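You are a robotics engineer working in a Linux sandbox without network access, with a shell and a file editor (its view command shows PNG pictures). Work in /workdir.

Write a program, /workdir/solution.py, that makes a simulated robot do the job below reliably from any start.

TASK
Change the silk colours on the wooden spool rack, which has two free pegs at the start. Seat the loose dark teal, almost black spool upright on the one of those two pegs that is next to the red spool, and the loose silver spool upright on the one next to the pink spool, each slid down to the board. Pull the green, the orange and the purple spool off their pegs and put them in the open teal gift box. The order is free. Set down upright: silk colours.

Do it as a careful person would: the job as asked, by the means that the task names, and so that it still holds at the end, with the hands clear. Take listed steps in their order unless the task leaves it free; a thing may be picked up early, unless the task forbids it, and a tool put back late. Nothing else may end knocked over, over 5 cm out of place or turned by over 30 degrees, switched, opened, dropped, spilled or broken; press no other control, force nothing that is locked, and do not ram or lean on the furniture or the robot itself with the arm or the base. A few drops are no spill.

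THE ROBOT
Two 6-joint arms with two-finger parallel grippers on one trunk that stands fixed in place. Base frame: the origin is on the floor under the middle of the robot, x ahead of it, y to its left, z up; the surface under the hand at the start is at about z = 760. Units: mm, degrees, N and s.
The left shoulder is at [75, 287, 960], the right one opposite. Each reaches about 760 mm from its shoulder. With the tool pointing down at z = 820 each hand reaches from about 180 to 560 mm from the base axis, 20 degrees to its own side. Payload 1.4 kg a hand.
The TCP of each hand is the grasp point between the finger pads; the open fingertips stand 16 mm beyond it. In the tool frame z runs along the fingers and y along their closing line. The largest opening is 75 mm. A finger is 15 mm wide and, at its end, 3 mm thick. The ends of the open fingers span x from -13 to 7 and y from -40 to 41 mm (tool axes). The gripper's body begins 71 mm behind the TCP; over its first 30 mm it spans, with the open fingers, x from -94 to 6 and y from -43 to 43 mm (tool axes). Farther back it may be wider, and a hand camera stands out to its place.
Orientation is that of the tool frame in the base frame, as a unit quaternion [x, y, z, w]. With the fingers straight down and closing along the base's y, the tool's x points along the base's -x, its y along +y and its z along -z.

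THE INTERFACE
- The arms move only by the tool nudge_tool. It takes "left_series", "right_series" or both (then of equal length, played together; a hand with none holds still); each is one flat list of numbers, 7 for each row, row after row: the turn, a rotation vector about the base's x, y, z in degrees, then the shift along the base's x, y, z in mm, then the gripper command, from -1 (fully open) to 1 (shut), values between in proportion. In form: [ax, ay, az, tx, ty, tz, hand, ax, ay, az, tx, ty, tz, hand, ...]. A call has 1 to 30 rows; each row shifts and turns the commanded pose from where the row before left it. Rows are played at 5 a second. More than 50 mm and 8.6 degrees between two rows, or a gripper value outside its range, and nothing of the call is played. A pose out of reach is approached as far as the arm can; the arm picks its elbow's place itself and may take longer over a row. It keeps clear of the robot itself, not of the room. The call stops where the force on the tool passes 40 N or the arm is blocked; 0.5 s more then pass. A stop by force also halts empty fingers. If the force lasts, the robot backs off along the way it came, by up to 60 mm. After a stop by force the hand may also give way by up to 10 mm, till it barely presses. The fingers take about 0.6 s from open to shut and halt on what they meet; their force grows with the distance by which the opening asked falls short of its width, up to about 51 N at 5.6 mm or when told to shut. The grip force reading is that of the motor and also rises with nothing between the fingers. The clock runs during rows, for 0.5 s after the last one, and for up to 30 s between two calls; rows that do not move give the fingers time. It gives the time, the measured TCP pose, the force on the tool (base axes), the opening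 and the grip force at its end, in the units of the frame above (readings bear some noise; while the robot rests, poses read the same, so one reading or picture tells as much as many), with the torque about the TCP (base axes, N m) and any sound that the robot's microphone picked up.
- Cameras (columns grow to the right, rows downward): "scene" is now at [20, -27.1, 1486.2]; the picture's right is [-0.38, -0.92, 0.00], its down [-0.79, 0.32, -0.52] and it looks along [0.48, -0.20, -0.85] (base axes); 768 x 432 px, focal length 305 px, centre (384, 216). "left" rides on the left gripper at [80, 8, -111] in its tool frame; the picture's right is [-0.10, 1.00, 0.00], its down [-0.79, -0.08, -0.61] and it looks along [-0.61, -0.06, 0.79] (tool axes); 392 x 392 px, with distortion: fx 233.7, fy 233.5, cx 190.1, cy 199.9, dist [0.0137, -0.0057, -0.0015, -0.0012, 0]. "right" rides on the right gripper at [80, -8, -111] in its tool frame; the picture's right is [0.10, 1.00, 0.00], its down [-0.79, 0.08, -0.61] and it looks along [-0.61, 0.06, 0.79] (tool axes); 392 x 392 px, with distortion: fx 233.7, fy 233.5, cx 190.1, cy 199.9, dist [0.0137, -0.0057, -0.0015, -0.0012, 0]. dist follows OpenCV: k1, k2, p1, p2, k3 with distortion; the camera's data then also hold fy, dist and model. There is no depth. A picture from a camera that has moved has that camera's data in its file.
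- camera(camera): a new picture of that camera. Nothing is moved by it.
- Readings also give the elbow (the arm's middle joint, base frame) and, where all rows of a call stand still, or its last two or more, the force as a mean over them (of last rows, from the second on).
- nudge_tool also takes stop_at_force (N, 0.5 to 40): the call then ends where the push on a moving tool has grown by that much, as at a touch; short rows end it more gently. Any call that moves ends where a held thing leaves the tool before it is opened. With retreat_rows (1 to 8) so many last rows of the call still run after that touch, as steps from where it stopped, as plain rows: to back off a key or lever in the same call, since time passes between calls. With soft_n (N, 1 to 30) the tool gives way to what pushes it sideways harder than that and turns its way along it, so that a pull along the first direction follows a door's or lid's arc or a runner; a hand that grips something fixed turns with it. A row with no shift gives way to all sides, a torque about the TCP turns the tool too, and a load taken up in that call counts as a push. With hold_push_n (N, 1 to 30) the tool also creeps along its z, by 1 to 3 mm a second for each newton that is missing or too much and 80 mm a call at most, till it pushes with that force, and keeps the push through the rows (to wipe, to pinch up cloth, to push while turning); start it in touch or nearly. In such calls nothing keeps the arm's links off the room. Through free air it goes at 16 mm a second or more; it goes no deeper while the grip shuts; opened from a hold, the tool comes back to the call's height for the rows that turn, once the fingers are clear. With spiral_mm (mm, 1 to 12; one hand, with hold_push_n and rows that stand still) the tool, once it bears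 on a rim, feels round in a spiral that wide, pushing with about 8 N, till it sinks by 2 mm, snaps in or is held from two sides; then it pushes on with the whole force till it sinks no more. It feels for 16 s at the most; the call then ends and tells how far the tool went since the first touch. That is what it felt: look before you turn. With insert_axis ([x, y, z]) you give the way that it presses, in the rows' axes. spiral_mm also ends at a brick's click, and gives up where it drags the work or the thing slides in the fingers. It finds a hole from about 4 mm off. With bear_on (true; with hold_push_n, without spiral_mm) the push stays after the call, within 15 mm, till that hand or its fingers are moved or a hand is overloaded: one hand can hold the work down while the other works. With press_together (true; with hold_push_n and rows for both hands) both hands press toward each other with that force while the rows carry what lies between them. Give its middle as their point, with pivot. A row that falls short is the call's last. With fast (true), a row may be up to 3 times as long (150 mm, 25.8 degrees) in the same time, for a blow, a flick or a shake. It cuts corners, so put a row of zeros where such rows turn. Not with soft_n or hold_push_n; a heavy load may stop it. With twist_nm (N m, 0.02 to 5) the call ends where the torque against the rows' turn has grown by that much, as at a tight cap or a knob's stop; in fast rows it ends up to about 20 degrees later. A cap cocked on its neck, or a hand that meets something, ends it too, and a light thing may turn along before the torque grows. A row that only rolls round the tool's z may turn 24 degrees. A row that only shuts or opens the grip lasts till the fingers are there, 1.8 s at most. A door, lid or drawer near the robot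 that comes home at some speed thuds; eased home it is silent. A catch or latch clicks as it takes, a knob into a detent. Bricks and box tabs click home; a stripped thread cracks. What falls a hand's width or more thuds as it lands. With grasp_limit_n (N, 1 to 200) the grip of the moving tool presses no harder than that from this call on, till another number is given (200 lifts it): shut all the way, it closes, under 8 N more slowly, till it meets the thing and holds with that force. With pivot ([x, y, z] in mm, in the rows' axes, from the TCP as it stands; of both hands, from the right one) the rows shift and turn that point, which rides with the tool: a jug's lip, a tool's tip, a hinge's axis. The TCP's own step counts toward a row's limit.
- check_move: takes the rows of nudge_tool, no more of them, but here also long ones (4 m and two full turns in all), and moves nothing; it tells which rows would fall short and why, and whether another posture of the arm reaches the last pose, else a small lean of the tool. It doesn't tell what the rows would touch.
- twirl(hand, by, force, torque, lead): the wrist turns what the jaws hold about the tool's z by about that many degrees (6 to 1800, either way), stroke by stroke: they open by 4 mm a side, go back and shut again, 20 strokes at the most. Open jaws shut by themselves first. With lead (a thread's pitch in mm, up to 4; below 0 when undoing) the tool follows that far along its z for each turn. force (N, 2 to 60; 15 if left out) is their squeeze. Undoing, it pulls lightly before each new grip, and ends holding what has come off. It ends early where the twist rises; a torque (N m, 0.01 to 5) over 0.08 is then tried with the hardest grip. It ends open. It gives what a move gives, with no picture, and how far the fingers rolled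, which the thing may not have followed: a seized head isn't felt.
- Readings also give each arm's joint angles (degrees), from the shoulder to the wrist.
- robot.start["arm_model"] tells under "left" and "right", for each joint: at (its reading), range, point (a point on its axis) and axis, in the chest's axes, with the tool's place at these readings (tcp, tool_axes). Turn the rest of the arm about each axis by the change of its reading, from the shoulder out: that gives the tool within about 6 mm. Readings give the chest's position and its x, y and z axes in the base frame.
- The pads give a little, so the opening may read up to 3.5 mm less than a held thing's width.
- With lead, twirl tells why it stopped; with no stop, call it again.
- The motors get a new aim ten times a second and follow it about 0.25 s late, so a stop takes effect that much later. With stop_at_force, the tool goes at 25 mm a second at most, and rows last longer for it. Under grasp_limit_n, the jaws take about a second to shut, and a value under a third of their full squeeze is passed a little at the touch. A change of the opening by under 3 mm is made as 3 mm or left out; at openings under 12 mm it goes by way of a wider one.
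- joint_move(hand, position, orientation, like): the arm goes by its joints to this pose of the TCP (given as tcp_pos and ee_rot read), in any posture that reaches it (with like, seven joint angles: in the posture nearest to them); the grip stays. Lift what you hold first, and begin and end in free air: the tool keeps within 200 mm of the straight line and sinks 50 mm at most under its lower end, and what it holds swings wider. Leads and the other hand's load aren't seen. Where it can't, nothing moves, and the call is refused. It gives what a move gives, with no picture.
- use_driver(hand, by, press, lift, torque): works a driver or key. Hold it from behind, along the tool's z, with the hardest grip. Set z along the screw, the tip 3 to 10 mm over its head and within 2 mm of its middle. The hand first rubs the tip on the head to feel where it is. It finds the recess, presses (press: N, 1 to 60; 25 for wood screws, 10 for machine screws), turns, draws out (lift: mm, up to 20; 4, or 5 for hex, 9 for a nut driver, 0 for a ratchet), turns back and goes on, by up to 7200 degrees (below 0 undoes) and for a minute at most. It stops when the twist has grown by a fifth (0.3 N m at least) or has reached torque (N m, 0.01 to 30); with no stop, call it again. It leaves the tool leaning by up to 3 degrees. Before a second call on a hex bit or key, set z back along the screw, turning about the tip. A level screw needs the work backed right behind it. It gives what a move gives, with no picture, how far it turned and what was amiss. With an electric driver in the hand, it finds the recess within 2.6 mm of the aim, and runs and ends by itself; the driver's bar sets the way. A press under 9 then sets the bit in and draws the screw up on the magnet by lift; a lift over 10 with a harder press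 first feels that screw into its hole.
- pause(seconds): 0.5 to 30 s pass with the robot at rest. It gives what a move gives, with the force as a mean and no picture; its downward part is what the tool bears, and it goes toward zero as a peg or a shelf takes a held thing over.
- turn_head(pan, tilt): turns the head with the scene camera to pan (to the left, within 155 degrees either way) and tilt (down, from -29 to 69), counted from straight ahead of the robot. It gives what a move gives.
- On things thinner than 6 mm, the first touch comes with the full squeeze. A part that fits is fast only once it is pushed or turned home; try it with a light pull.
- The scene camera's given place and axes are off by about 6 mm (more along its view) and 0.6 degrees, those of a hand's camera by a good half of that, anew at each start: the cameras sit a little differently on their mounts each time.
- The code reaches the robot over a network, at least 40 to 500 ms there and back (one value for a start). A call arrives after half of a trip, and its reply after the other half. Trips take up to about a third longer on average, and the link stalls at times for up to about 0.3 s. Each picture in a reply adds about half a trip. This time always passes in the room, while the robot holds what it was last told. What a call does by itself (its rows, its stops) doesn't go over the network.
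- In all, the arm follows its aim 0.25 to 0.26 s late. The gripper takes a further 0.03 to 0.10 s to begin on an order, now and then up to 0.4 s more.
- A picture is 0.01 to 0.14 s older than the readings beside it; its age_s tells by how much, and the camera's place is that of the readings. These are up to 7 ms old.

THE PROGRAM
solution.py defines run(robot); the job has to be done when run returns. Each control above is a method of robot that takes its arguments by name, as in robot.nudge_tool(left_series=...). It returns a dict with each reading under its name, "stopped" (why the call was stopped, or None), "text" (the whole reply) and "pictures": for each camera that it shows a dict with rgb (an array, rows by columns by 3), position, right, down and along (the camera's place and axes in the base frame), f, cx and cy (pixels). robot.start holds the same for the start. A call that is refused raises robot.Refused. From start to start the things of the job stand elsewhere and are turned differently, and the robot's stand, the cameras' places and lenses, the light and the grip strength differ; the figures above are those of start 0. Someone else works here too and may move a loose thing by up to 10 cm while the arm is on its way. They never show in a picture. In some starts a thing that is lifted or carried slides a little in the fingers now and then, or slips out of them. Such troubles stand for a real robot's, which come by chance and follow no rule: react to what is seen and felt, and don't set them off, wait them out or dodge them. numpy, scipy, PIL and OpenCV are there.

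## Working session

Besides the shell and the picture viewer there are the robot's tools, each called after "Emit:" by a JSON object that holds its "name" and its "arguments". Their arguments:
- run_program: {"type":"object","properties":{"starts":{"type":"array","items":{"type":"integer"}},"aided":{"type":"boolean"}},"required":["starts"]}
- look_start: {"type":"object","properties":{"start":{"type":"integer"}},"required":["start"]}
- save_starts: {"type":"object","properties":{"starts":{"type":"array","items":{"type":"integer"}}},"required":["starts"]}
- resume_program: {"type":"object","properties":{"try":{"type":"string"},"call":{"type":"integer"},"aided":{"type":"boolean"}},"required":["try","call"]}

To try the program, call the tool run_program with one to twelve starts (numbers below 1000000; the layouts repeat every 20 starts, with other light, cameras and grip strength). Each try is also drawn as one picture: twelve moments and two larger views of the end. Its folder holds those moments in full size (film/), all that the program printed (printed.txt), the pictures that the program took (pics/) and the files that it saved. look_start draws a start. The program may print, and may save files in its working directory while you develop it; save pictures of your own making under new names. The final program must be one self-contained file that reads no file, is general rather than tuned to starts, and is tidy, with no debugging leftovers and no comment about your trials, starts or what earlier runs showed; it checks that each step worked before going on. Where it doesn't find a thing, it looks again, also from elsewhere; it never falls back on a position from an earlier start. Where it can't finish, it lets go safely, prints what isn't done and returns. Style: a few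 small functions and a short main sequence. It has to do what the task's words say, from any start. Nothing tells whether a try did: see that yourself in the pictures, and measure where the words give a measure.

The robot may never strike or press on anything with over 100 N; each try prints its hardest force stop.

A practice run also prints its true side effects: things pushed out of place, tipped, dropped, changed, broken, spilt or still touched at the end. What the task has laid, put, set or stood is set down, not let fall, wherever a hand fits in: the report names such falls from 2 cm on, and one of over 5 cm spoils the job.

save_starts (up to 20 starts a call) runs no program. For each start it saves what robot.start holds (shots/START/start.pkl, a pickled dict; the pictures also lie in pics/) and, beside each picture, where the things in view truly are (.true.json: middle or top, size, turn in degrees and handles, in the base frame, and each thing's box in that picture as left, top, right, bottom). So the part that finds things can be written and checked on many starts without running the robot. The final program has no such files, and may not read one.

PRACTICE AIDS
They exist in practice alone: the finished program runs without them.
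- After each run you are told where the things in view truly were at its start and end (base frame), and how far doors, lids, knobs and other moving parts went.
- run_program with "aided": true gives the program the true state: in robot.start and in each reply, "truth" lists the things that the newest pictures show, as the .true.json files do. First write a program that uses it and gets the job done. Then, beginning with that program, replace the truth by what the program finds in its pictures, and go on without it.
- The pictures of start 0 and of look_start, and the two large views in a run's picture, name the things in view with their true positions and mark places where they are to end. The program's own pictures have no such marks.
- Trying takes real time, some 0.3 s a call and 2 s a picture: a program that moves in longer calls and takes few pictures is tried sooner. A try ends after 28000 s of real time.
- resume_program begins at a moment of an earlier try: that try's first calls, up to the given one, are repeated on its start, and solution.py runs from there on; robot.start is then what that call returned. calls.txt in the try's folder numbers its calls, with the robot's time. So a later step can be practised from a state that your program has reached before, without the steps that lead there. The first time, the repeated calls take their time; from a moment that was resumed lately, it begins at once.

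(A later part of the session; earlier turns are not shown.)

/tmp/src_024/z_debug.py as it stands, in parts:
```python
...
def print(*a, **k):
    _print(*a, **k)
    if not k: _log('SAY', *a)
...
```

Emit:
{"name": "run_program", "arguments": {"starts": [201,202,203,204,205,206,207,208,209,210,211,212]}}

```text
start 201: the program ran to its end; ended at 612 s after 317 calls; force stops 0; side effects: none; picture: runs/025_start201/film.png
truly, at the start (base frame, mm): spare silk spool middle [482.0, 89.0, 788.0], turned -95.0 degrees; second front peg top [494.0, -13.0, 774.0], turned -135.0 degrees; spare silk spool middle [349.0, -62.0, 788.0], turned 18.0 degrees; fourth front peg top [426.0, -81.0, 774.0], turned -135.0 degrees; silk thread spool middle [505.0, -91.0, 802.0], turned -119.0 degrees; gift box middle [520.0, 171.0, 796.0], turned -46.0 degrees; silk thread spool middle [573.0, -24.0, 802.0], turned 147.0 degrees; silk thread spool middle [535.0, -58.0, 802.0], turned -166.0 degrees; silk thread spool middle [358.0, -147.0, 802.0], turned 100.0 degrees; silk thread spool middle [392.0, -118.0, 802.0], turned 53.0 degrees; silk thread spool middle [402.0, -193.0, 802.0], turned 22.0 degrees; silk thread spool middle [435.0, -161.0, 802.0], turned -25.0 degrees; silk thread spool middle [470.0, -124.0, 802.0], turned -72.0 degrees; silk thread spool middle [462.0, -48.0, 802.0], turned -41.0 degrees; spool rack middle [465.0, -86.0, 791.0], turned -135.0 degrees; silk thread spool middle [529.0, 19.0, 802.0], turned -135.0 degrees
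truly, at the end (base frame, mm): spare silk spool middle [493.0, -12.0, 802.0], turned -166.0 degrees; second front peg top [494.0, -13.0, 774.0], turned -135.0 degrees; spare silk spool middle [425.0, -82.0, 802.0], turned 10.0 degrees; fourth front peg top [426.0, -81.0, 774.0], turned -135.0 degrees; silk thread spool middle [527.0, 144.0, 791.0], turned -142.0 degrees; gift box middle [521.0, 171.0, 796.0], turned -46.0 degrees; silk thread spool middle [550.0, 180.0, 791.0], turned -147.0 degrees; silk thread spool middle [506.0, 173.0, 791.0], turned 180.0 degrees; oval stone middle [221.0, -494.0, 765.0], turned -128.0 degrees; oval stone middle [241.0, -495.0, 765.0], turned -56.0 degrees; round stone middle [277.0, -461.0, 765.0], turned -10.0 degrees; round stone middle [272.0, -474.0, 765.0], turned -59.0 degrees; round stone middle [264.0, -489.0, 765.0], turned 12.0 degrees; oval stone middle [247.0, -512.0, 765.0], turned -125.0 degrees; stone tray middle [255.0, -502.0, 767.0], turned -135.0 degrees; round stone middle [261.0, -513.0, 765.0], turned 25.0 degrees
truly, parts that move: glue gun trigger turns from 0 (shut) to 22 (open) degrees: -0 at the start, -0 to -0 on the way, -0 at the end
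All five spools are in their places.

start 202: the program ran to its end; ended at 663 s after 405 calls; force stops 0; side effects: none; picture: runs/025_start202/film.png
truly, at the start (base frame, mm): spare silk spool middle [454.0, 44.0, 788.0], turned 43.0 degrees; second front peg top [494.0, -84.0, 774.0], turned -135.0 degrees; spare silk spool middle [371.0, -97.0, 788.0], turned -128.0 degrees; fourth front peg top [426.0, -152.0, 774.0], turned -135.0 degrees; silk thread spool middle [505.0, -162.0, 802.0], turned -119.0 degrees; gift box middle [682.0, 104.0, 796.0], turned -84.0 degrees; silk thread spool middle [573.0, -94.0, 802.0], turned 147.0 degrees; silk thread spool middle [535.0, -129.0, 802.0], turned -166.0 degrees; silk thread spool middle [358.0, -218.0, 802.0], turned 100.0 degrees; silk thread spool middle [392.0, -189.0, 802.0], turned 53.0 degrees; silk thread spool middle [402.0, -264.0, 802.0], turned 22.0 degrees; silk thread spool middle [435.0, -231.0, 802.0], turned -25.0 degrees; silk thread spool middle [470.0, -194.0, 802.0], turned -72.0 degrees; silk thread spool middle [462.0, -118.0, 802.0], turned -41.0 degrees; glue cap middle [437.0, -297.0, 779.0], turned 49.0 degrees; spool rack middle [465.0, -157.0, 791.0], turned -135.0 degrees
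truly, at the end (base frame, mm): spare silk spool middle [495.0, -84.0, 802.0], turned 38.0 degrees; second front peg top [494.0, -84.0, 774.0], turned -135.0 degrees; spare silk spool middle [425.0, -152.0, 802.0], turned -139.0 degrees; fourth front peg top [426.0, -152.0, 774.0], turned -135.0 degrees; silk thread spool middle [693.0, 80.0, 791.0], turned -129.0 degrees; gift box middle [665.0, 101.0, 796.0], turned -83.0 degrees; silk thread spool middle [664.0, 90.0, 791.0], turned -170.0 degrees; silk thread spool middle [681.0, 123.0, 791.0], turned -94.0 degrees; round stone middle [277.0, -531.0, 765.0], turned -10.0 degrees; oval stone middle [221.0, -564.0, 765.0], turned -128.0 degrees; oval stone middle [241.0, -565.0, 765.0], turned -56.0 degrees; stone tray middle [255.0, -573.0, 767.0], turned -135.0 degrees; oval stone middle [247.0, -582.0, 765.0], turned -125.0 degrees; oval stone middle [301.0, -556.0, 765.0], turned -102.0 degrees; round stone middle [261.0, -583.0, 765.0], turned 25.0 degrees; silk thread spool middle [402.0, -264.0, 802.0], turned 22.0 degrees
truly, parts that move: kitchen scale tare button slides from 0 (shut) to 2 (open) mm: -0 at the start, -0 to -0 on the way, -0 at the end
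Starting afresh, since the spool is not where it should be
All five spools are in their places.

start 203: the program ran to its end; ended at 668 s after 418 calls; force stops 0; side effects: none; picture: runs/025_start203/film.png
truly, at the start (base frame, mm): spare silk spool middle [570.0, 117.0, 788.0], turned 120.0 degrees; second front peg top [564.0, -13.0, 774.0], turned -135.0 degrees; spare silk spool middle [453.0, -35.0, 788.0], turned -134.0 degrees; fourth front peg top [497.0, -81.0, 774.0], turned -135.0 degrees; silk thread spool middle [575.0, -91.0, 802.0], turned -119.0 degrees; gift box middle [707.0, 84.0, 796.0], turned -125.0 degrees; silk thread spool middle [644.0, -24.0, 802.0], turned 147.0 degrees; silk thread spool middle [606.0, -58.0, 802.0], turned -166.0 degrees; silk thread spool middle [428.0, -147.0, 802.0], turned 100.0 degrees; silk thread spool middle [462.0, -118.0, 802.0], turned 53.0 degrees; silk thread spool middle [473.0, -193.0, 802.0], turned 22.0 degrees; silk thread spool middle [505.0, -161.0, 802.0], turned -25.0 degrees; silk thread spool middle [541.0, -124.0, 802.0], turned -72.0 degrees; glue cap middle [508.0, -226.0, 779.0], turned 49.0 degrees; silk thread spool middle [533.0, -48.0, 802.0], turned -41.0 degrees; spool rack middle [535.0, -86.0, 791.0], turned -135.0 degrees
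truly, at the end (base frame, mm): spare silk spool middle [566.0, -15.0, 802.0], turned 94.0 degrees; second front peg top [564.0, -13.0, 774.0], turned -135.0 degrees; spare silk spool middle [497.0, -82.0, 802.0], turned -142.0 degrees; fourth front peg top [497.0, -81.0, 774.0], turned -135.0 degrees; silk thread spool middle [733.0, 104.0, 791.0], turned -64.0 degrees; gift box middle [703.0, 94.0, 796.0], turned -124.0 degrees; silk thread spool middle [697.0, 88.0, 791.0], turned 142.0 degrees; silk thread spool middle [717.0, 60.0, 791.0], turned -179.0 degrees; oval stone middle [292.0, -494.0, 765.0], turned -128.0 degrees; oval stone middle [312.0, -495.0, 765.0], turned -56.0 degrees; oval stone middle [318.0, -512.0, 765.0], turned -125.0 degrees; stone tray middle [325.0, -502.0, 767.0], turned -135.0 degrees; round stone middle [348.0, -461.0, 765.0], turned -10.0 degrees; round stone middle [331.0, -513.0, 765.0], turned 25.0 degrees; steel dish middle [428.0, -583.0, 776.0], turned -135.0 degrees; glue gun trigger middle [186.0, -734.0, 776.0], turned to -0.0 degrees (shut 0.0, open 22.0)
truly, parts that move: glue stick slides from 0 (shut) to 55 (open) mm: 0 at the start, 0 to 0 on the way, 0 at the end; glue gun trigger turns from 0 (shut) to 22 (open) degrees: -0 at the start, -0 to -0 on the way, -0 at the end
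All five spools are in their places.

start 204: the program ran to its end; ended at 601 s after 335 calls; force stops 0; side effects: none; picture: runs/025_start204/film.png
truly, at the start (base frame, mm): spare silk spool middle [545.0, 55.0, 788.0], turned 69.0 degrees; second front peg top [564.0, -13.0, 774.0], turned -135.0 degrees; spare silk spool middle [407.0, -37.0, 788.0], turned -125.0 degrees; fourth front peg top [497.0, -81.0, 774.0], turned -135.0 degrees; silk thread spool middle [575.0, -91.0, 802.0], turned -119.0 degrees; gift box middle [643.0, 132.0, 796.0], turned 10.0 degrees; silk thread spool middle [644.0, -24.0, 802.0], turned 147.0 degrees; silk thread spool middle [606.0, -58.0, 802.0], turned -166.0 degrees; silk thread spool middle [428.0, -147.0, 802.0], turned 100.0 degrees; silk thread spool middle [462.0, -118.0, 802.0], turned 53.0 degrees; silk thread spool middle [473.0, -193.0, 802.0], turned 22.0 degrees; silk thread spool middle [505.0, -161.0, 802.0], turned -25.0 degrees; glue cap middle [508.0, -226.0, 779.0], turned 49.0 degrees; silk thread spool middle [541.0, -124.0, 802.0], turned -72.0 degrees; silk thread spool middle [533.0, -48.0, 802.0], turned -41.0 degrees; spool rack middle [535.0, -86.0, 791.0], turned -135.0 degrees
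truly, at the end (base frame, mm): spare silk spool middle [567.0, -16.0, 802.0], turned 51.0 degrees; second front peg top [564.0, -13.0, 774.0], turned -135.0 degrees; spare silk spool middle [497.0, -81.0, 802.0], turned -136.0 degrees; fourth front peg top [497.0, -81.0, 774.0], turned -135.0 degrees; silk thread spool middle [673.0, 120.0, 791.0], turned -105.0 degrees; gift box middle [644.0, 134.0, 796.0], turned 11.0 degrees; silk thread spool middle [644.0, 138.0, 791.0], turned -176.0 degrees; silk thread spool middle [668.0, 165.0, 791.0], turned -102.0 degrees; oval stone middle [292.0, -494.0, 765.0], turned -128.0 degrees; oval stone middle [312.0, -495.0, 765.0], turned -56.0 degrees; oval stone middle [318.0, -512.0, 765.0], turned -125.0 degrees; round stone middle [335.0, -489.0, 765.0], turned 12.0 degrees; stone tray middle [325.0, -502.0, 767.0], turned -135.0 degrees; round stone middle [348.0, -461.0, 765.0], turned -10.0 degrees; round stone middle [331.0, -513.0, 765.0], turned 25.0 degrees; oval stone middle [356.0, -498.0, 765.0], turned -12.0 degrees
truly, parts that move: glue gun switch slides from 0 (shut) to 8 (open) mm: 0 at the start, 0 to 0 on the way, 0 at the end
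All five spools are in their places.

start 205: the program ran to its end; ended at 559 s after 311 calls; force stops 0; side effects: none; picture: runs/025_start205/film.png
truly, at the start (base frame, mm): spare silk spool middle [471.0, -23.0, 788.0], turned 54.0 degrees; second front peg top [494.0, -84.0, 774.0], turned -135.0 degrees; spare silk spool middle [374.0, -88.0, 788.0], turned -66.0 degrees; fourth front peg top [426.0, -152.0, 774.0], turned -135.0 degrees; silk thread spool middle [505.0, -162.0, 802.0], turned -119.0 degrees; gift box middle [562.0, 115.0, 796.0], turned 132.0 degrees; silk thread spool middle [573.0, -94.0, 802.0], turned 147.0 degrees; silk thread spool middle [535.0, -129.0, 802.0], turned -166.0 degrees; silk thread spool middle [358.0, -218.0, 802.0], turned 100.0 degrees; silk thread spool middle [392.0, -189.0, 802.0], turned 53.0 degrees; silk thread spool middle [402.0, -264.0, 802.0], turned 22.0 degrees; silk thread spool middle [435.0, -231.0, 802.0], turned -25.0 degrees; silk thread spool middle [470.0, -194.0, 802.0], turned -72.0 degrees; glue cap middle [437.0, -297.0, 779.0], turned 49.0 degrees; silk thread spool middle [462.0, -118.0, 802.0], turned -41.0 degrees; spool rack middle [465.0, -157.0, 791.0], turned -135.0 degrees
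truly, at the end (base frame, mm): spare silk spool middle [493.0, -84.0, 802.0], turned 46.0 degrees; second front peg top [494.0, -84.0, 774.0], turned -135.0 degrees; spare silk spool middle [427.0, -152.0, 802.0], turned -78.0 degrees; fourth front peg top [426.0, -152.0, 774.0], turned -135.0 degrees; silk thread spool middle [564.0, 84.0, 791.0], turned -141.0 degrees; gift box middle [562.0, 116.0, 796.0], turned 132.0 degrees; silk thread spool middle [558.0, 115.0, 791.0], turned 138.0 degrees; silk thread spool middle [593.0, 119.0, 791.0], turned -97.0 degrees; round stone middle [277.0, -531.0, 765.0], turned -10.0 degrees; oval stone middle [221.0, -564.0, 765.0], turned -128.0 degrees; oval stone middle [241.0, -565.0, 765.0], turned -56.0 degrees; round stone middle [264.0, -559.0, 765.0], turned 12.0 degrees; stone tray middle [255.0, -573.0, 767.0], turned -135.0 degrees; oval stone middle [301.0, -556.0, 765.0], turned -102.0 degrees; oval stone middle [247.0, -582.0, 765.0], turned -125.0 degrees; round stone middle [261.0, -583.0, 765.0], turned 25.0 degrees
All five spools are in their places.

start 206: the program ran to its end; ended at 608 s after 282 calls; force stops 0; side effects: none; picture: runs/025_start206/film.png
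truly, at the start (base frame, mm): spare silk spool middle [460.0, -16.0, 788.0], turned -168.0 degrees; second front peg top [529.0, -49.0, 774.0], turned -135.0 degrees; spare silk spool middle [373.0, -77.0, 788.0], turned 162.0 degrees; fourth front peg top [461.0, -117.0, 774.0], turned -135.0 degrees; silk thread spool middle [540.0, -127.0, 802.0], turned -119.0 degrees; gift box middle [597.0, 156.0, 796.0], turned 120.0 degrees; silk thread spool middle [609.0, -59.0, 802.0], turned 147.0 degrees; silk thread spool middle [571.0, -93.0, 802.0], turned -166.0 degrees; silk thread spool middle [393.0, -183.0, 802.0], turned 100.0 degrees; silk thread spool middle [427.0, -153.0, 802.0], turned 53.0 degrees; silk thread spool middle [437.0, -228.0, 802.0], turned 22.0 degrees; silk thread spool middle [470.0, -196.0, 802.0], turned -25.0 degrees; silk thread spool middle [506.0, -159.0, 802.0], turned -72.0 degrees; silk thread spool middle [498.0, -83.0, 802.0], turned -41.0 degrees; glue cap middle [473.0, -262.0, 779.0], turned 49.0 degrees; spool rack middle [500.0, -122.0, 791.0], turned -135.0 degrees
truly, at the end (base frame, mm): spare silk spool middle [530.0, -49.0, 802.0], turned -175.0 degrees; second front peg top [529.0, -49.0, 774.0], turned -135.0 degrees; spare silk spool middle [462.0, -117.0, 802.0], turned 152.0 degrees; fourth front peg top [461.0, -117.0, 774.0], turned -135.0 degrees; silk thread spool middle [629.0, 151.0, 791.0], turned -69.0 degrees; gift box middle [597.0, 156.0, 796.0], turned 120.0 degrees; silk thread spool middle [601.0, 184.0, 791.0], turned -135.0 degrees; silk thread spool middle [589.0, 128.0, 791.0], turned 156.0 degrees; oval stone middle [257.0, -529.0, 765.0], turned -128.0 degrees; oval stone middle [277.0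, -530.0, 765.0], turned -56.0 degrees; round stone middle [312.0, -496.0, 765.0], turned -10.0 degrees; round stone middle [307.0, -509.0, 765.0], turned -59.0 degrees; round stone middle [300.0, -524.0, 765.0], turned 12.0 degrees; oval stone middle [282.0, -547.0, 765.0], turned -125.0 degrees; stone tray middle [290.0, -537.0, 767.0], turned -135.0 degrees; round stone middle [296.0, -548.0, 765.0], turned 25.0 degrees
All five spools are in their places.

start 207: the program ran to its end; ended at 1106 s after 586 calls; force stops 0; side effects: none; picture: runs/025_start207/film.png
truly, at the start (base frame, mm): spare silk spool middle [497.0, 57.0, 788.0], turned -129.0 degrees; second front peg top [564.0, -84.0, 774.0], turned -135.0 degrees; spare silk spool middle [438.0, -110.0, 788.0], turned -18.0 degrees; fourth front peg top [497.0, -152.0, 774.0], turned -135.0 degrees; silk thread spool middle [575.0, -162.0, 802.0], turned -119.0 degrees; gift box middle [681.0, 93.0, 796.0], turned 162.0 degrees; silk thread spool middle [644.0, -94.0, 802.0], turned 147.0 degrees; silk thread spool middle [606.0, -129.0, 802.0], turned -166.0 degrees; silk thread spool middle [428.0, -218.0, 802.0], turned 100.0 degrees; silk thread spool middle [462.0, -189.0, 802.0], turned 53.0 degrees; silk thread spool middle [473.0, -264.0, 802.0], turned 22.0 degrees; silk thread spool middle [505.0, -231.0, 802.0], turned -25.0 degrees; silk thread spool middle [533.0, -118.0, 802.0], turned -41.0 degrees; silk thread spool middle [541.0, -194.0, 802.0], turned -72.0 degrees; spool rack middle [535.0, -157.0, 791.0], turned -135.0 degrees; silk thread spool middle [600.0, -52.0, 802.0], turned -135.0 degrees
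truly, at the end (base frame, mm): spare silk spool middle [565.0, -84.0, 802.0], turned -133.0 degrees; second front peg top [564.0, -84.0, 774.0], turned -135.0 degrees; spare silk spool middle [499.0, -152.0, 802.0], turned -25.0 degrees; fourth front peg top [497.0, -152.0, 774.0], turned -135.0 degrees; silk thread spool middle [695.0, 109.0, 791.0], turned -48.0 degrees; gift box middle [667.0, 99.0, 796.0], turned 158.0 degrees; silk thread spool middle [660.0, 119.0, 791.0], turned -146.0 degrees; silk thread spool middle [671.0, 79.0, 791.0], turned -120.0 degrees; oval stone middle [312.0, -565.0, 765.0], turned -56.0 degrees; round stone middle [348.0, -531.0, 765.0], turned -10.0 degrees; round stone middle [342.0, -545.0, 765.0], turned -59.0 degrees; round stone middle [335.0, -559.0, 765.0], turned 12.0 degrees; stone tray middle [325.0, -573.0, 767.0], turned -135.0 degrees; round stone middle [331.0, -583.0, 765.0], turned 25.0 degrees; oval stone middle [356.0, -568.0, 765.0], turned -12.0 degrees; oval stone middle [372.0, -556.0, 765.0], turned -102.0 degrees
truly, parts that move: kitchen scale tare button slides from 0 (shut) to 2 (open) mm: -0 at the start, -0 to -0 on the way, -0 at the end
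All five spools are in their places.

start 208: the program ran to its end; ended at 515 s after 321 calls; force stops 0; side effects: none; picture: runs/025_start208/film.png
truly, at the start (base frame, mm): spare silk spool middle [406.0, 58.0, 788.0], turned -72.0 degrees; second front peg top [494.0, -13.0, 774.0], turned -135.0 degrees; spare silk spool middle [336.0, -1.0, 788.0], turned -118.0 degrees; fourth front peg top [426.0, -81.0, 774.0], turned -135.0 degrees; silk thread spool middle [505.0, -91.0, 802.0], turned -119.0 degrees; gift box middle [627.0, 175.0, 796.0], turned 145.0 degrees; silk thread spool middle [573.0, -24.0, 802.0], turned 147.0 degrees; silk thread spool middle [535.0, -58.0, 802.0], turned -166.0 degrees; silk thread spool middle [358.0, -147.0, 802.0], turned 100.0 degrees; silk thread spool middle [392.0, -118.0, 802.0], turned 53.0 degrees; silk thread spool middle [402.0, -193.0, 802.0], turned 22.0 degrees; silk thread spool middle [435.0, -161.0, 802.0], turned -25.0 degrees; silk thread spool middle [462.0, -48.0, 802.0], turned -41.0 degrees; silk thread spool middle [470.0, -124.0, 802.0], turned -72.0 degrees; spool rack middle [465.0, -86.0, 791.0], turned -135.0 degrees; silk thread spool middle [529.0, 19.0, 802.0], turned -135.0 degrees
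truly, at the end (base frame, mm): spare silk spool middle [492.0, -12.0, 802.0], turned -87.0 degrees; second front peg top [494.0, -13.0, 774.0], turned -135.0 degrees; spare silk spool middle [425.0, -82.0, 802.0], turned -135.0 degrees; fourth front peg top [426.0, -81.0, 774.0], turned -135.0 degrees; silk thread spool middle [644.0, 157.0, 791.0], turned -91.0 degrees; gift box middle [627.0, 175.0, 796.0], turned 145.0 degrees; silk thread spool middle [635.0, 197.0, 791.0], turned -158.0 degrees; silk thread spool middle [610.0, 169.0, 791.0], turned 159.0 degrees; oval stone middle [221.0, -494.0, 765.0], turned -128.0 degrees; oval stone middle [241.0, -495.0, 765.0], turned -56.0 degrees; round stone middle [277.0, -461.0, 765.0], turned -10.0 degrees; round stone middle [272.0, -474.0, 765.0], turned -59.0 degrees; round stone middle [264.0, -489.0, 765.0], turned 12.0 degrees; oval stone middle [247.0, -512.0, 765.0], turned -125.0 degrees; stone tray middle [255.0, -502.0, 767.0], turned -135.0 degrees; round stone middle [261.0, -513.0, 765.0], turned 25.0 degrees
truly, parts that move: kitchen scale tare button slides from 0 (shut) to 2 (open) mm: -0 at the start, -0 to -0 on the way, -0 at the end
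All five spools are in their places.

start 209: the program ran to its end; ended at 993 s after 557 calls; force stops 0; side effects: none; picture: runs/025_start209/film.png
truly, at the start (base frame, mm): spare silk spool middle [579.0, 18.0, 788.0], turned 140.0 degrees; second front peg top [600.0, -49.0, 774.0], turned -135.0 degrees; spare silk spool middle [458.0, -60.0, 788.0], turned 7.0 degrees; fourth front peg top [532.0, -117.0, 774.0], turned -135.0 degrees; silk thread spool middle [611.0, -127.0, 802.0], turned -119.0 degrees; gift box middle [655.0, 144.0, 796.0], turned -63.0 degrees; silk thread spool middle [679.0, -59.0, 802.0], turned 147.0 degrees; silk thread spool middle [641.0, -93.0, 802.0], turned -166.0 degrees; silk thread spool middle [464.0, -183.0, 802.0], turned 100.0 degrees; silk thread spool middle [498.0, -153.0, 802.0], turned 53.0 degrees; silk thread spool middle [508.0, -228.0, 802.0], turned 22.0 degrees; silk thread spool middle [541.0, -196.0, 802.0], turned -25.0 degrees; silk thread spool middle [568.0, -83.0, 802.0], turned -41.0 degrees; silk thread spool middle [576.0, -159.0, 802.0], turned -72.0 degrees; spool rack middle [571.0, -122.0, 791.0], turned -135.0 degrees
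truly, at the end (base frame, mm): spare silk spool middle [602.0, -51.0, 802.0], turned 126.0 degrees; second front peg top [600.0, -49.0, 774.0], turned -135.0 degrees; spare silk spool middle [533.0, -117.0, 802.0], turned -3.0 degrees; fourth front peg top [532.0, -117.0, 774.0], turned -135.0 degrees; silk thread spool middle [678.0, 164.0, 791.0], turned -28.0 degrees; gift box middle [653.0, 145.0, 796.0], turned -64.0 degrees; silk thread spool middle [644.0, 159.0, 791.0], turned -107.0 degrees; silk thread spool middle [668.0, 125.0, 791.0], turned -85.0 degrees; oval stone middle [327.0, -529.0, 765.0], turned -128.0 degrees; oval stone middle [348.0, -530.0, 765.0], turned -56.0 degrees; round stone middle [378.0, -509.0, 765.0], turned -59.0 degrees; oval stone middle [353.0, -547.0, 765.0], turned -125.0 degrees; round stone middle [371.0, -524.0, 765.0], turned 12.0 degrees; stone tray middle [361.0, -537.0, 767.0], turned -135.0 degrees; round stone middle [367.0, -548.0, 765.0], turned 25.0 degrees; round stone middle [396.0, -548.0, 765.0], turned -66.0 degrees
Starting afresh, since the fingers missed the green spool
All five spools are in their places.

start 210: the program ran to its end; ended at 999 s after 567 calls; force stops 0; side effects: none; picture: runs/025_start210/film.png
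truly, at the start (base frame, mm): spare silk spool middle [552.0, 38.0, 788.0], turned 14.0 degrees; second front peg top [564.0, -84.0, 774.0], turned -135.0 degrees; spare silk spool middle [412.0, -106.0, 788.0], turned 64.0 degrees; fourth front peg top [497.0, -152.0, 774.0], turned -135.0 degrees; silk thread spool middle [575.0, -162.0, 802.0], turned -119.0 degrees; gift box middle [716.0, 52.0, 796.0], turned 134.0 degrees; silk thread spool middle [644.0, -94.0, 802.0], turned 147.0 degrees; silk thread spool middle [606.0, -129.0, 802.0], turned -166.0 degrees; silk thread spool middle [428.0, -218.0, 802.0], turned 100.0 degrees; silk thread spool middle [462.0, -189.0, 802.0], turned 53.0 degrees; silk thread spool middle [473.0, -264.0, 802.0], turned 22.0 degrees; silk thread spool middle [505.0, -231.0, 802.0], turned -25.0 degrees; silk thread spool middle [533.0, -118.0, 802.0], turned -41.0 degrees; silk thread spool middle [541.0, -194.0, 802.0], turned -72.0 degrees; spool rack middle [535.0, -157.0, 791.0], turned -135.0 degrees; silk thread spool middle [600.0, -52.0, 802.0], turned -135.0 degrees
truly, at the end (base frame, mm): spare silk spool middle [564.0, -84.0, 802.0], turned -7.0 degrees; second front peg top [564.0, -84.0, 774.0], turned -135.0 degrees; spare silk spool middle [495.0, -153.0, 802.0], turned 54.0 degrees; fourth front peg top [497.0, -152.0, 774.0], turned -135.0 degrees; silk thread spool middle [720.0, 35.0, 791.0], turned -76.0 degrees; gift box middle [703.0, 54.0, 796.0], turned 135.0 degrees; silk thread spool middle [679.0, 57.0, 791.0], turned -174.0 degrees; silk thread spool middle [713.0, 72.0, 791.0], turned -124.0 degrees; oval stone middle [312.0, -565.0, 765.0], turned -56.0 degrees; round stone middle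 [348.0, -531.0, 765.0], turned -10.0 degrees; round stone middle [342.0, -545.0, 765.0], turned -59.0 degrees; round stone middle [335.0, -559.0, 765.0], turned 12.0 degrees; stone tray middle [325.0, -573.0, 767.0], turned -135.0 degrees; oval stone middle [318.0, -582.0, 765.0], turned -125.0 degrees; oval stone middle [356.0, -568.0, 765.0], turned -12.0 degrees; silk thread spool middle [428.0, -218.0, 802.0], turned 100.0 degrees
truly, parts that move: glue gun trigger turns from 0 (shut) to 22 (open) degrees: -0 at the start, -0 to -0 on the way, -0 at the end
All five spools are in their places.

start 211: the program ran to its end; ended at 643 s after 327 calls; force stops 0; side effects: none; picture: runs/025_start211/film.png
truly, at the start (base frame, mm): spare silk spool middle [408.0, -6.0, 788.0], turned 166.0 degrees; second front peg top [494.0, -84.0, 774.0], turned -135.0 degrees; spare silk spool middle [336.0, -149.0, 788.0], turned -105.0 degrees; fourth front peg top [426.0, -152.0, 774.0], turned -135.0 degrees; silk thread spool middle [505.0, -162.0, 802.0], turned -119.0 degrees; gift box middle [564.0, 65.0, 796.0], turned -140.0 degrees; silk thread spool middle [573.0, -94.0, 802.0], turned 147.0 degrees; silk thread spool middle [535.0, -129.0, 802.0], turned -166.0 degrees; silk thread spool middle [358.0, -218.0, 802.0], turned 100.0 degrees; silk thread spool middle [392.0, -189.0, 802.0], turned 53.0 degrees; silk thread spool middle [402.0, -264.0, 802.0], turned 22.0 degrees; silk thread spool middle [435.0, -231.0, 802.0], turned -25.0 degrees; silk thread spool middle [462.0, -118.0, 802.0], turned -41.0 degrees; silk thread spool middle [470.0, -194.0, 802.0], turned -72.0 degrees; spool rack middle [465.0, -157.0, 791.0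], turned -135.0 degrees; glue cap middle [437.0, -297.0, 779.0], turned 49.0 degrees
truly, at the end (base frame, mm): spare silk spool middle [492.0, -85.0, 802.0], turned 153.0 degrees; second front peg top [494.0, -84.0, 774.0], turned -135.0 degrees; spare silk spool middle [425.0, -153.0, 802.0], turned -112.0 degrees; fourth front peg top [426.0, -152.0, 774.0], turned -135.0 degrees; silk thread spool middle [564.0, 34.0, 791.0], turned -158.0 degrees; gift box middle [565.0, 65.0, 796.0], turned -140.0 degrees; silk thread spool middle [561.0, 68.0, 791.0], turned 134.0 degrees; silk thread spool middle [596.0, 68.0, 791.0], turned -102.0 degrees; round stone middle [277.0, -531.0, 765.0], turned -10.0 degrees; oval stone middle [221.0, -564.0, 765.0], turned -128.0 degrees; oval stone middle [241.0, -565.0, 765.0], turned -56.0 degrees; stone tray middle [255.0, -573.0, 767.0], turned -135.0 degrees; oval stone middle [247.0, -582.0, 765.0], turned -125.0 degrees; oval stone middle [301.0, -556.0, 765.0], turned -102.0 degrees; round stone middle [261.0, -583.0, 765.0], turned 25.0 degrees; silk thread spool middle [402.0, -264.0, 802.0], turned 22.0 degrees
All five spools are in their places.

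start 212: the program ran to its end; ended at 1103 s after 615 calls; force stops 0; side effects: none; picture: runs/025_start212/film.png
truly, at the start (base frame, mm): spare silk spool middle [532.0, 64.0, 788.0], turned 7.0 degrees; second front peg top [600.0, -49.0, 774.0], turned -135.0 degrees; spare silk spool middle [419.0, -112.0, 788.0], turned 149.0 degrees; fourth front peg top [532.0, -117.0, 774.0], turned -135.0 degrees; silk thread spool middle [611.0, -127.0, 802.0], turned -119.0 degrees; gift box middle [742.0, 27.0, 796.0], turned -40.0 degrees; silk thread spool middle [679.0, -59.0, 802.0], turned 147.0 degrees; silk thread spool middle [641.0, -93.0, 802.0], turned -166.0 degrees; silk thread spool middle [464.0, -183.0, 802.0], turned 100.0 degrees; silk thread spool middle [498.0, -153.0, 802.0], turned 53.0 degrees; silk thread spool middle [508.0, -228.0, 802.0], turned 22.0 degrees; silk thread spool middle [541.0, -196.0, 802.0], turned -25.0 degrees; silk thread spool middle [576.0, -159.0, 802.0], turned -72.0 degrees; glue cap middle [543.0, -262.0, 779.0], turned 49.0 degrees; silk thread spool middle [568.0, -83.0, 802.0], turned -41.0 degrees; spool rack middle [571.0, -122.0, 791.0], turned -135.0 degrees
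truly, at the end (base frame, mm): spare silk spool middle [600.0, -47.0, 802.0], turned -11.0 degrees; second front peg top [600.0, -49.0, 774.0], turned -135.0 degrees; spare silk spool middle [532.0, -118.0, 802.0], turned 143.0 degrees; fourth front peg top [532.0, -117.0, 774.0], turned -135.0 degrees; silk thread spool middle [706.0, 27.0, 791.0], turned -106.0 degrees; gift box middle [725.0, 38.0, 796.0], turned -42.0 degrees; silk thread spool middle [728.0, 59.0, 791.0], turned 109.0 degrees; silk thread spool middle [741.0, 22.0, 791.0], turned -95.0 degrees; oval stone middle [327.0, -529.0, 765.0], turned -128.0 degrees; oval stone middle [348.0, -530.0, 765.0], turned -56.0 degrees; oval stone middle [353.0, -547.0, 765.0], turned -125.0 degrees; round stone middle [371.0, -524.0, 765.0], turned 12.0 degrees; stone tray middle [361.0, -537.0, 767.0], turned -135.0 degrees; steel dish middle [463.0, -619.0, 776.0], turned -135.0 degrees; glue gun switch middle [183.0, -778.0, 791.0], slid to 0.0 (shut 0.0, open 8.0); glue gun trigger middle [221.0, -769.0, 776.0], turned to -0.0 degrees (shut 0.0, open 22.0)
truly, parts that move: glue gun switch slides from 0 (shut) to 8 (open) mm: 0 at the start, 0 to 0 on the way, 0 at the end; glue gun trigger turns from 0 (shut) to 22 (open) degrees: -0 at the start, -0 to -0 on the way, -0 at the end
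All five spools are in their places.
```

```bash
cd /workdir; cat > t64.py <<'E'
import sys,glob,os,cv2,numpy as np
d='runs/'+sys.argv[1]; calls=[l.split() for l in open(d+'/calls.txt') if l[0].isdigit()]
cams=[int(c[0]) for c in calls if c[-1]=='camera']; allf=sorted([f for f in glob.glob(d+'/pics/*.png') if not os.path.basename(f).startswith('000')],key=lambda f:int(os.path.basename(f).split('_')[0]))
if len(sys.argv)==2: print(' '.join(f"{n}{os.path.basename(f).split('_')[1][0].replace('s','SCENE')}" for n,f in zip(cams,allf)))
else:
    by=dict(zip(cams,allf)); ims=[]
    for n in sys.argv[2:]:
        im=cv2.imread(by[int(n)]); im=cv2.resize(im[20:412,250:642] if 'scene' in by[int(n)] else im[::-1,::-1],(392,392)); cv2.putText(im,n,(5,20),0,.6,(0,255,255),2); ims.append(im)
    while len(ims)%3: ims.append(0*ims[0])
    cv2.imwrite('v/a.png',np.vstack([np.hstack(ims[k:k+3]) for k in range(0,len(ims),3)]))
E
python3 t64.py 025_start209; python3 t64.py 025_start202
```

```text
4SCENE 7l 10r 14l 17l 25l 34l 39l 49l 51l 58l 63l 70l 79l 82r 85r 95r 100r 104r 114r 118r 124r 128r 139r 142r 150r 154r 158r 168r 172r 180r 186r 195r 199l 202l 208l 212l 215l 225l 230l 236l 244l 250l 260l 263r 266r 273r 282r 287r 297r 310r 316r 326r 330l 333l 339l 343l 346l 356l 359l 366l 370l 375l 384l 387r 390r 393r 400r 407r 413r 419SCENE 421r 424r 430r 433r 439r 449r 461r 464r 469r 478r 482l 485l 491l 498l 503l 513l 516l 524l 530l 536l 548l 551SCENE 554l 556l
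4SCENE 7l 10r 13r 18r 24r 29r 32r 42r 50r 55r 59r 68r 71r 81r 84r 89r 99r 106r 111r 115r 125r 129l 132l 136l 144l 147l 154l 172SCENE 175l 178l 180l 185l 193l 196l 206l 211l 215l 218l 228l 231l 240l 246l 249l 259l 265l 274l 279l 289l 292SCENE 295l 298l 301l 308l 316l 321l 331l 334l 338l 346l 349l 359l 362SCENE 365l 368l 376l 380l 399SCENE 402l 404l
```

```bash
cd /workdir && python3 t64.py 025_start209 400 407 413 430 433 439 && cp v/a.png v/b.png && python3 t64.py 025_start202 279 289 295; sed -n '408,420p' runs/025_start209/calls.txt | tr '\n' ';'
```

```text
408 698.0 s nudge_tool;409 699.6 s nudge_tool;410 700.7 s nudge_tool;411 701.7 s nudge_tool;412 702.7 s nudge_tool;413 702.9 s camera;414 705.4 s nudge_tool;415 706.8 s nudge_tool;416 709.5 s nudge_tool;417 715.7 s nudge_tool;418 716.8 s turn_head;419 717.0 s camera;420 753.3 s nudge_tool;
```

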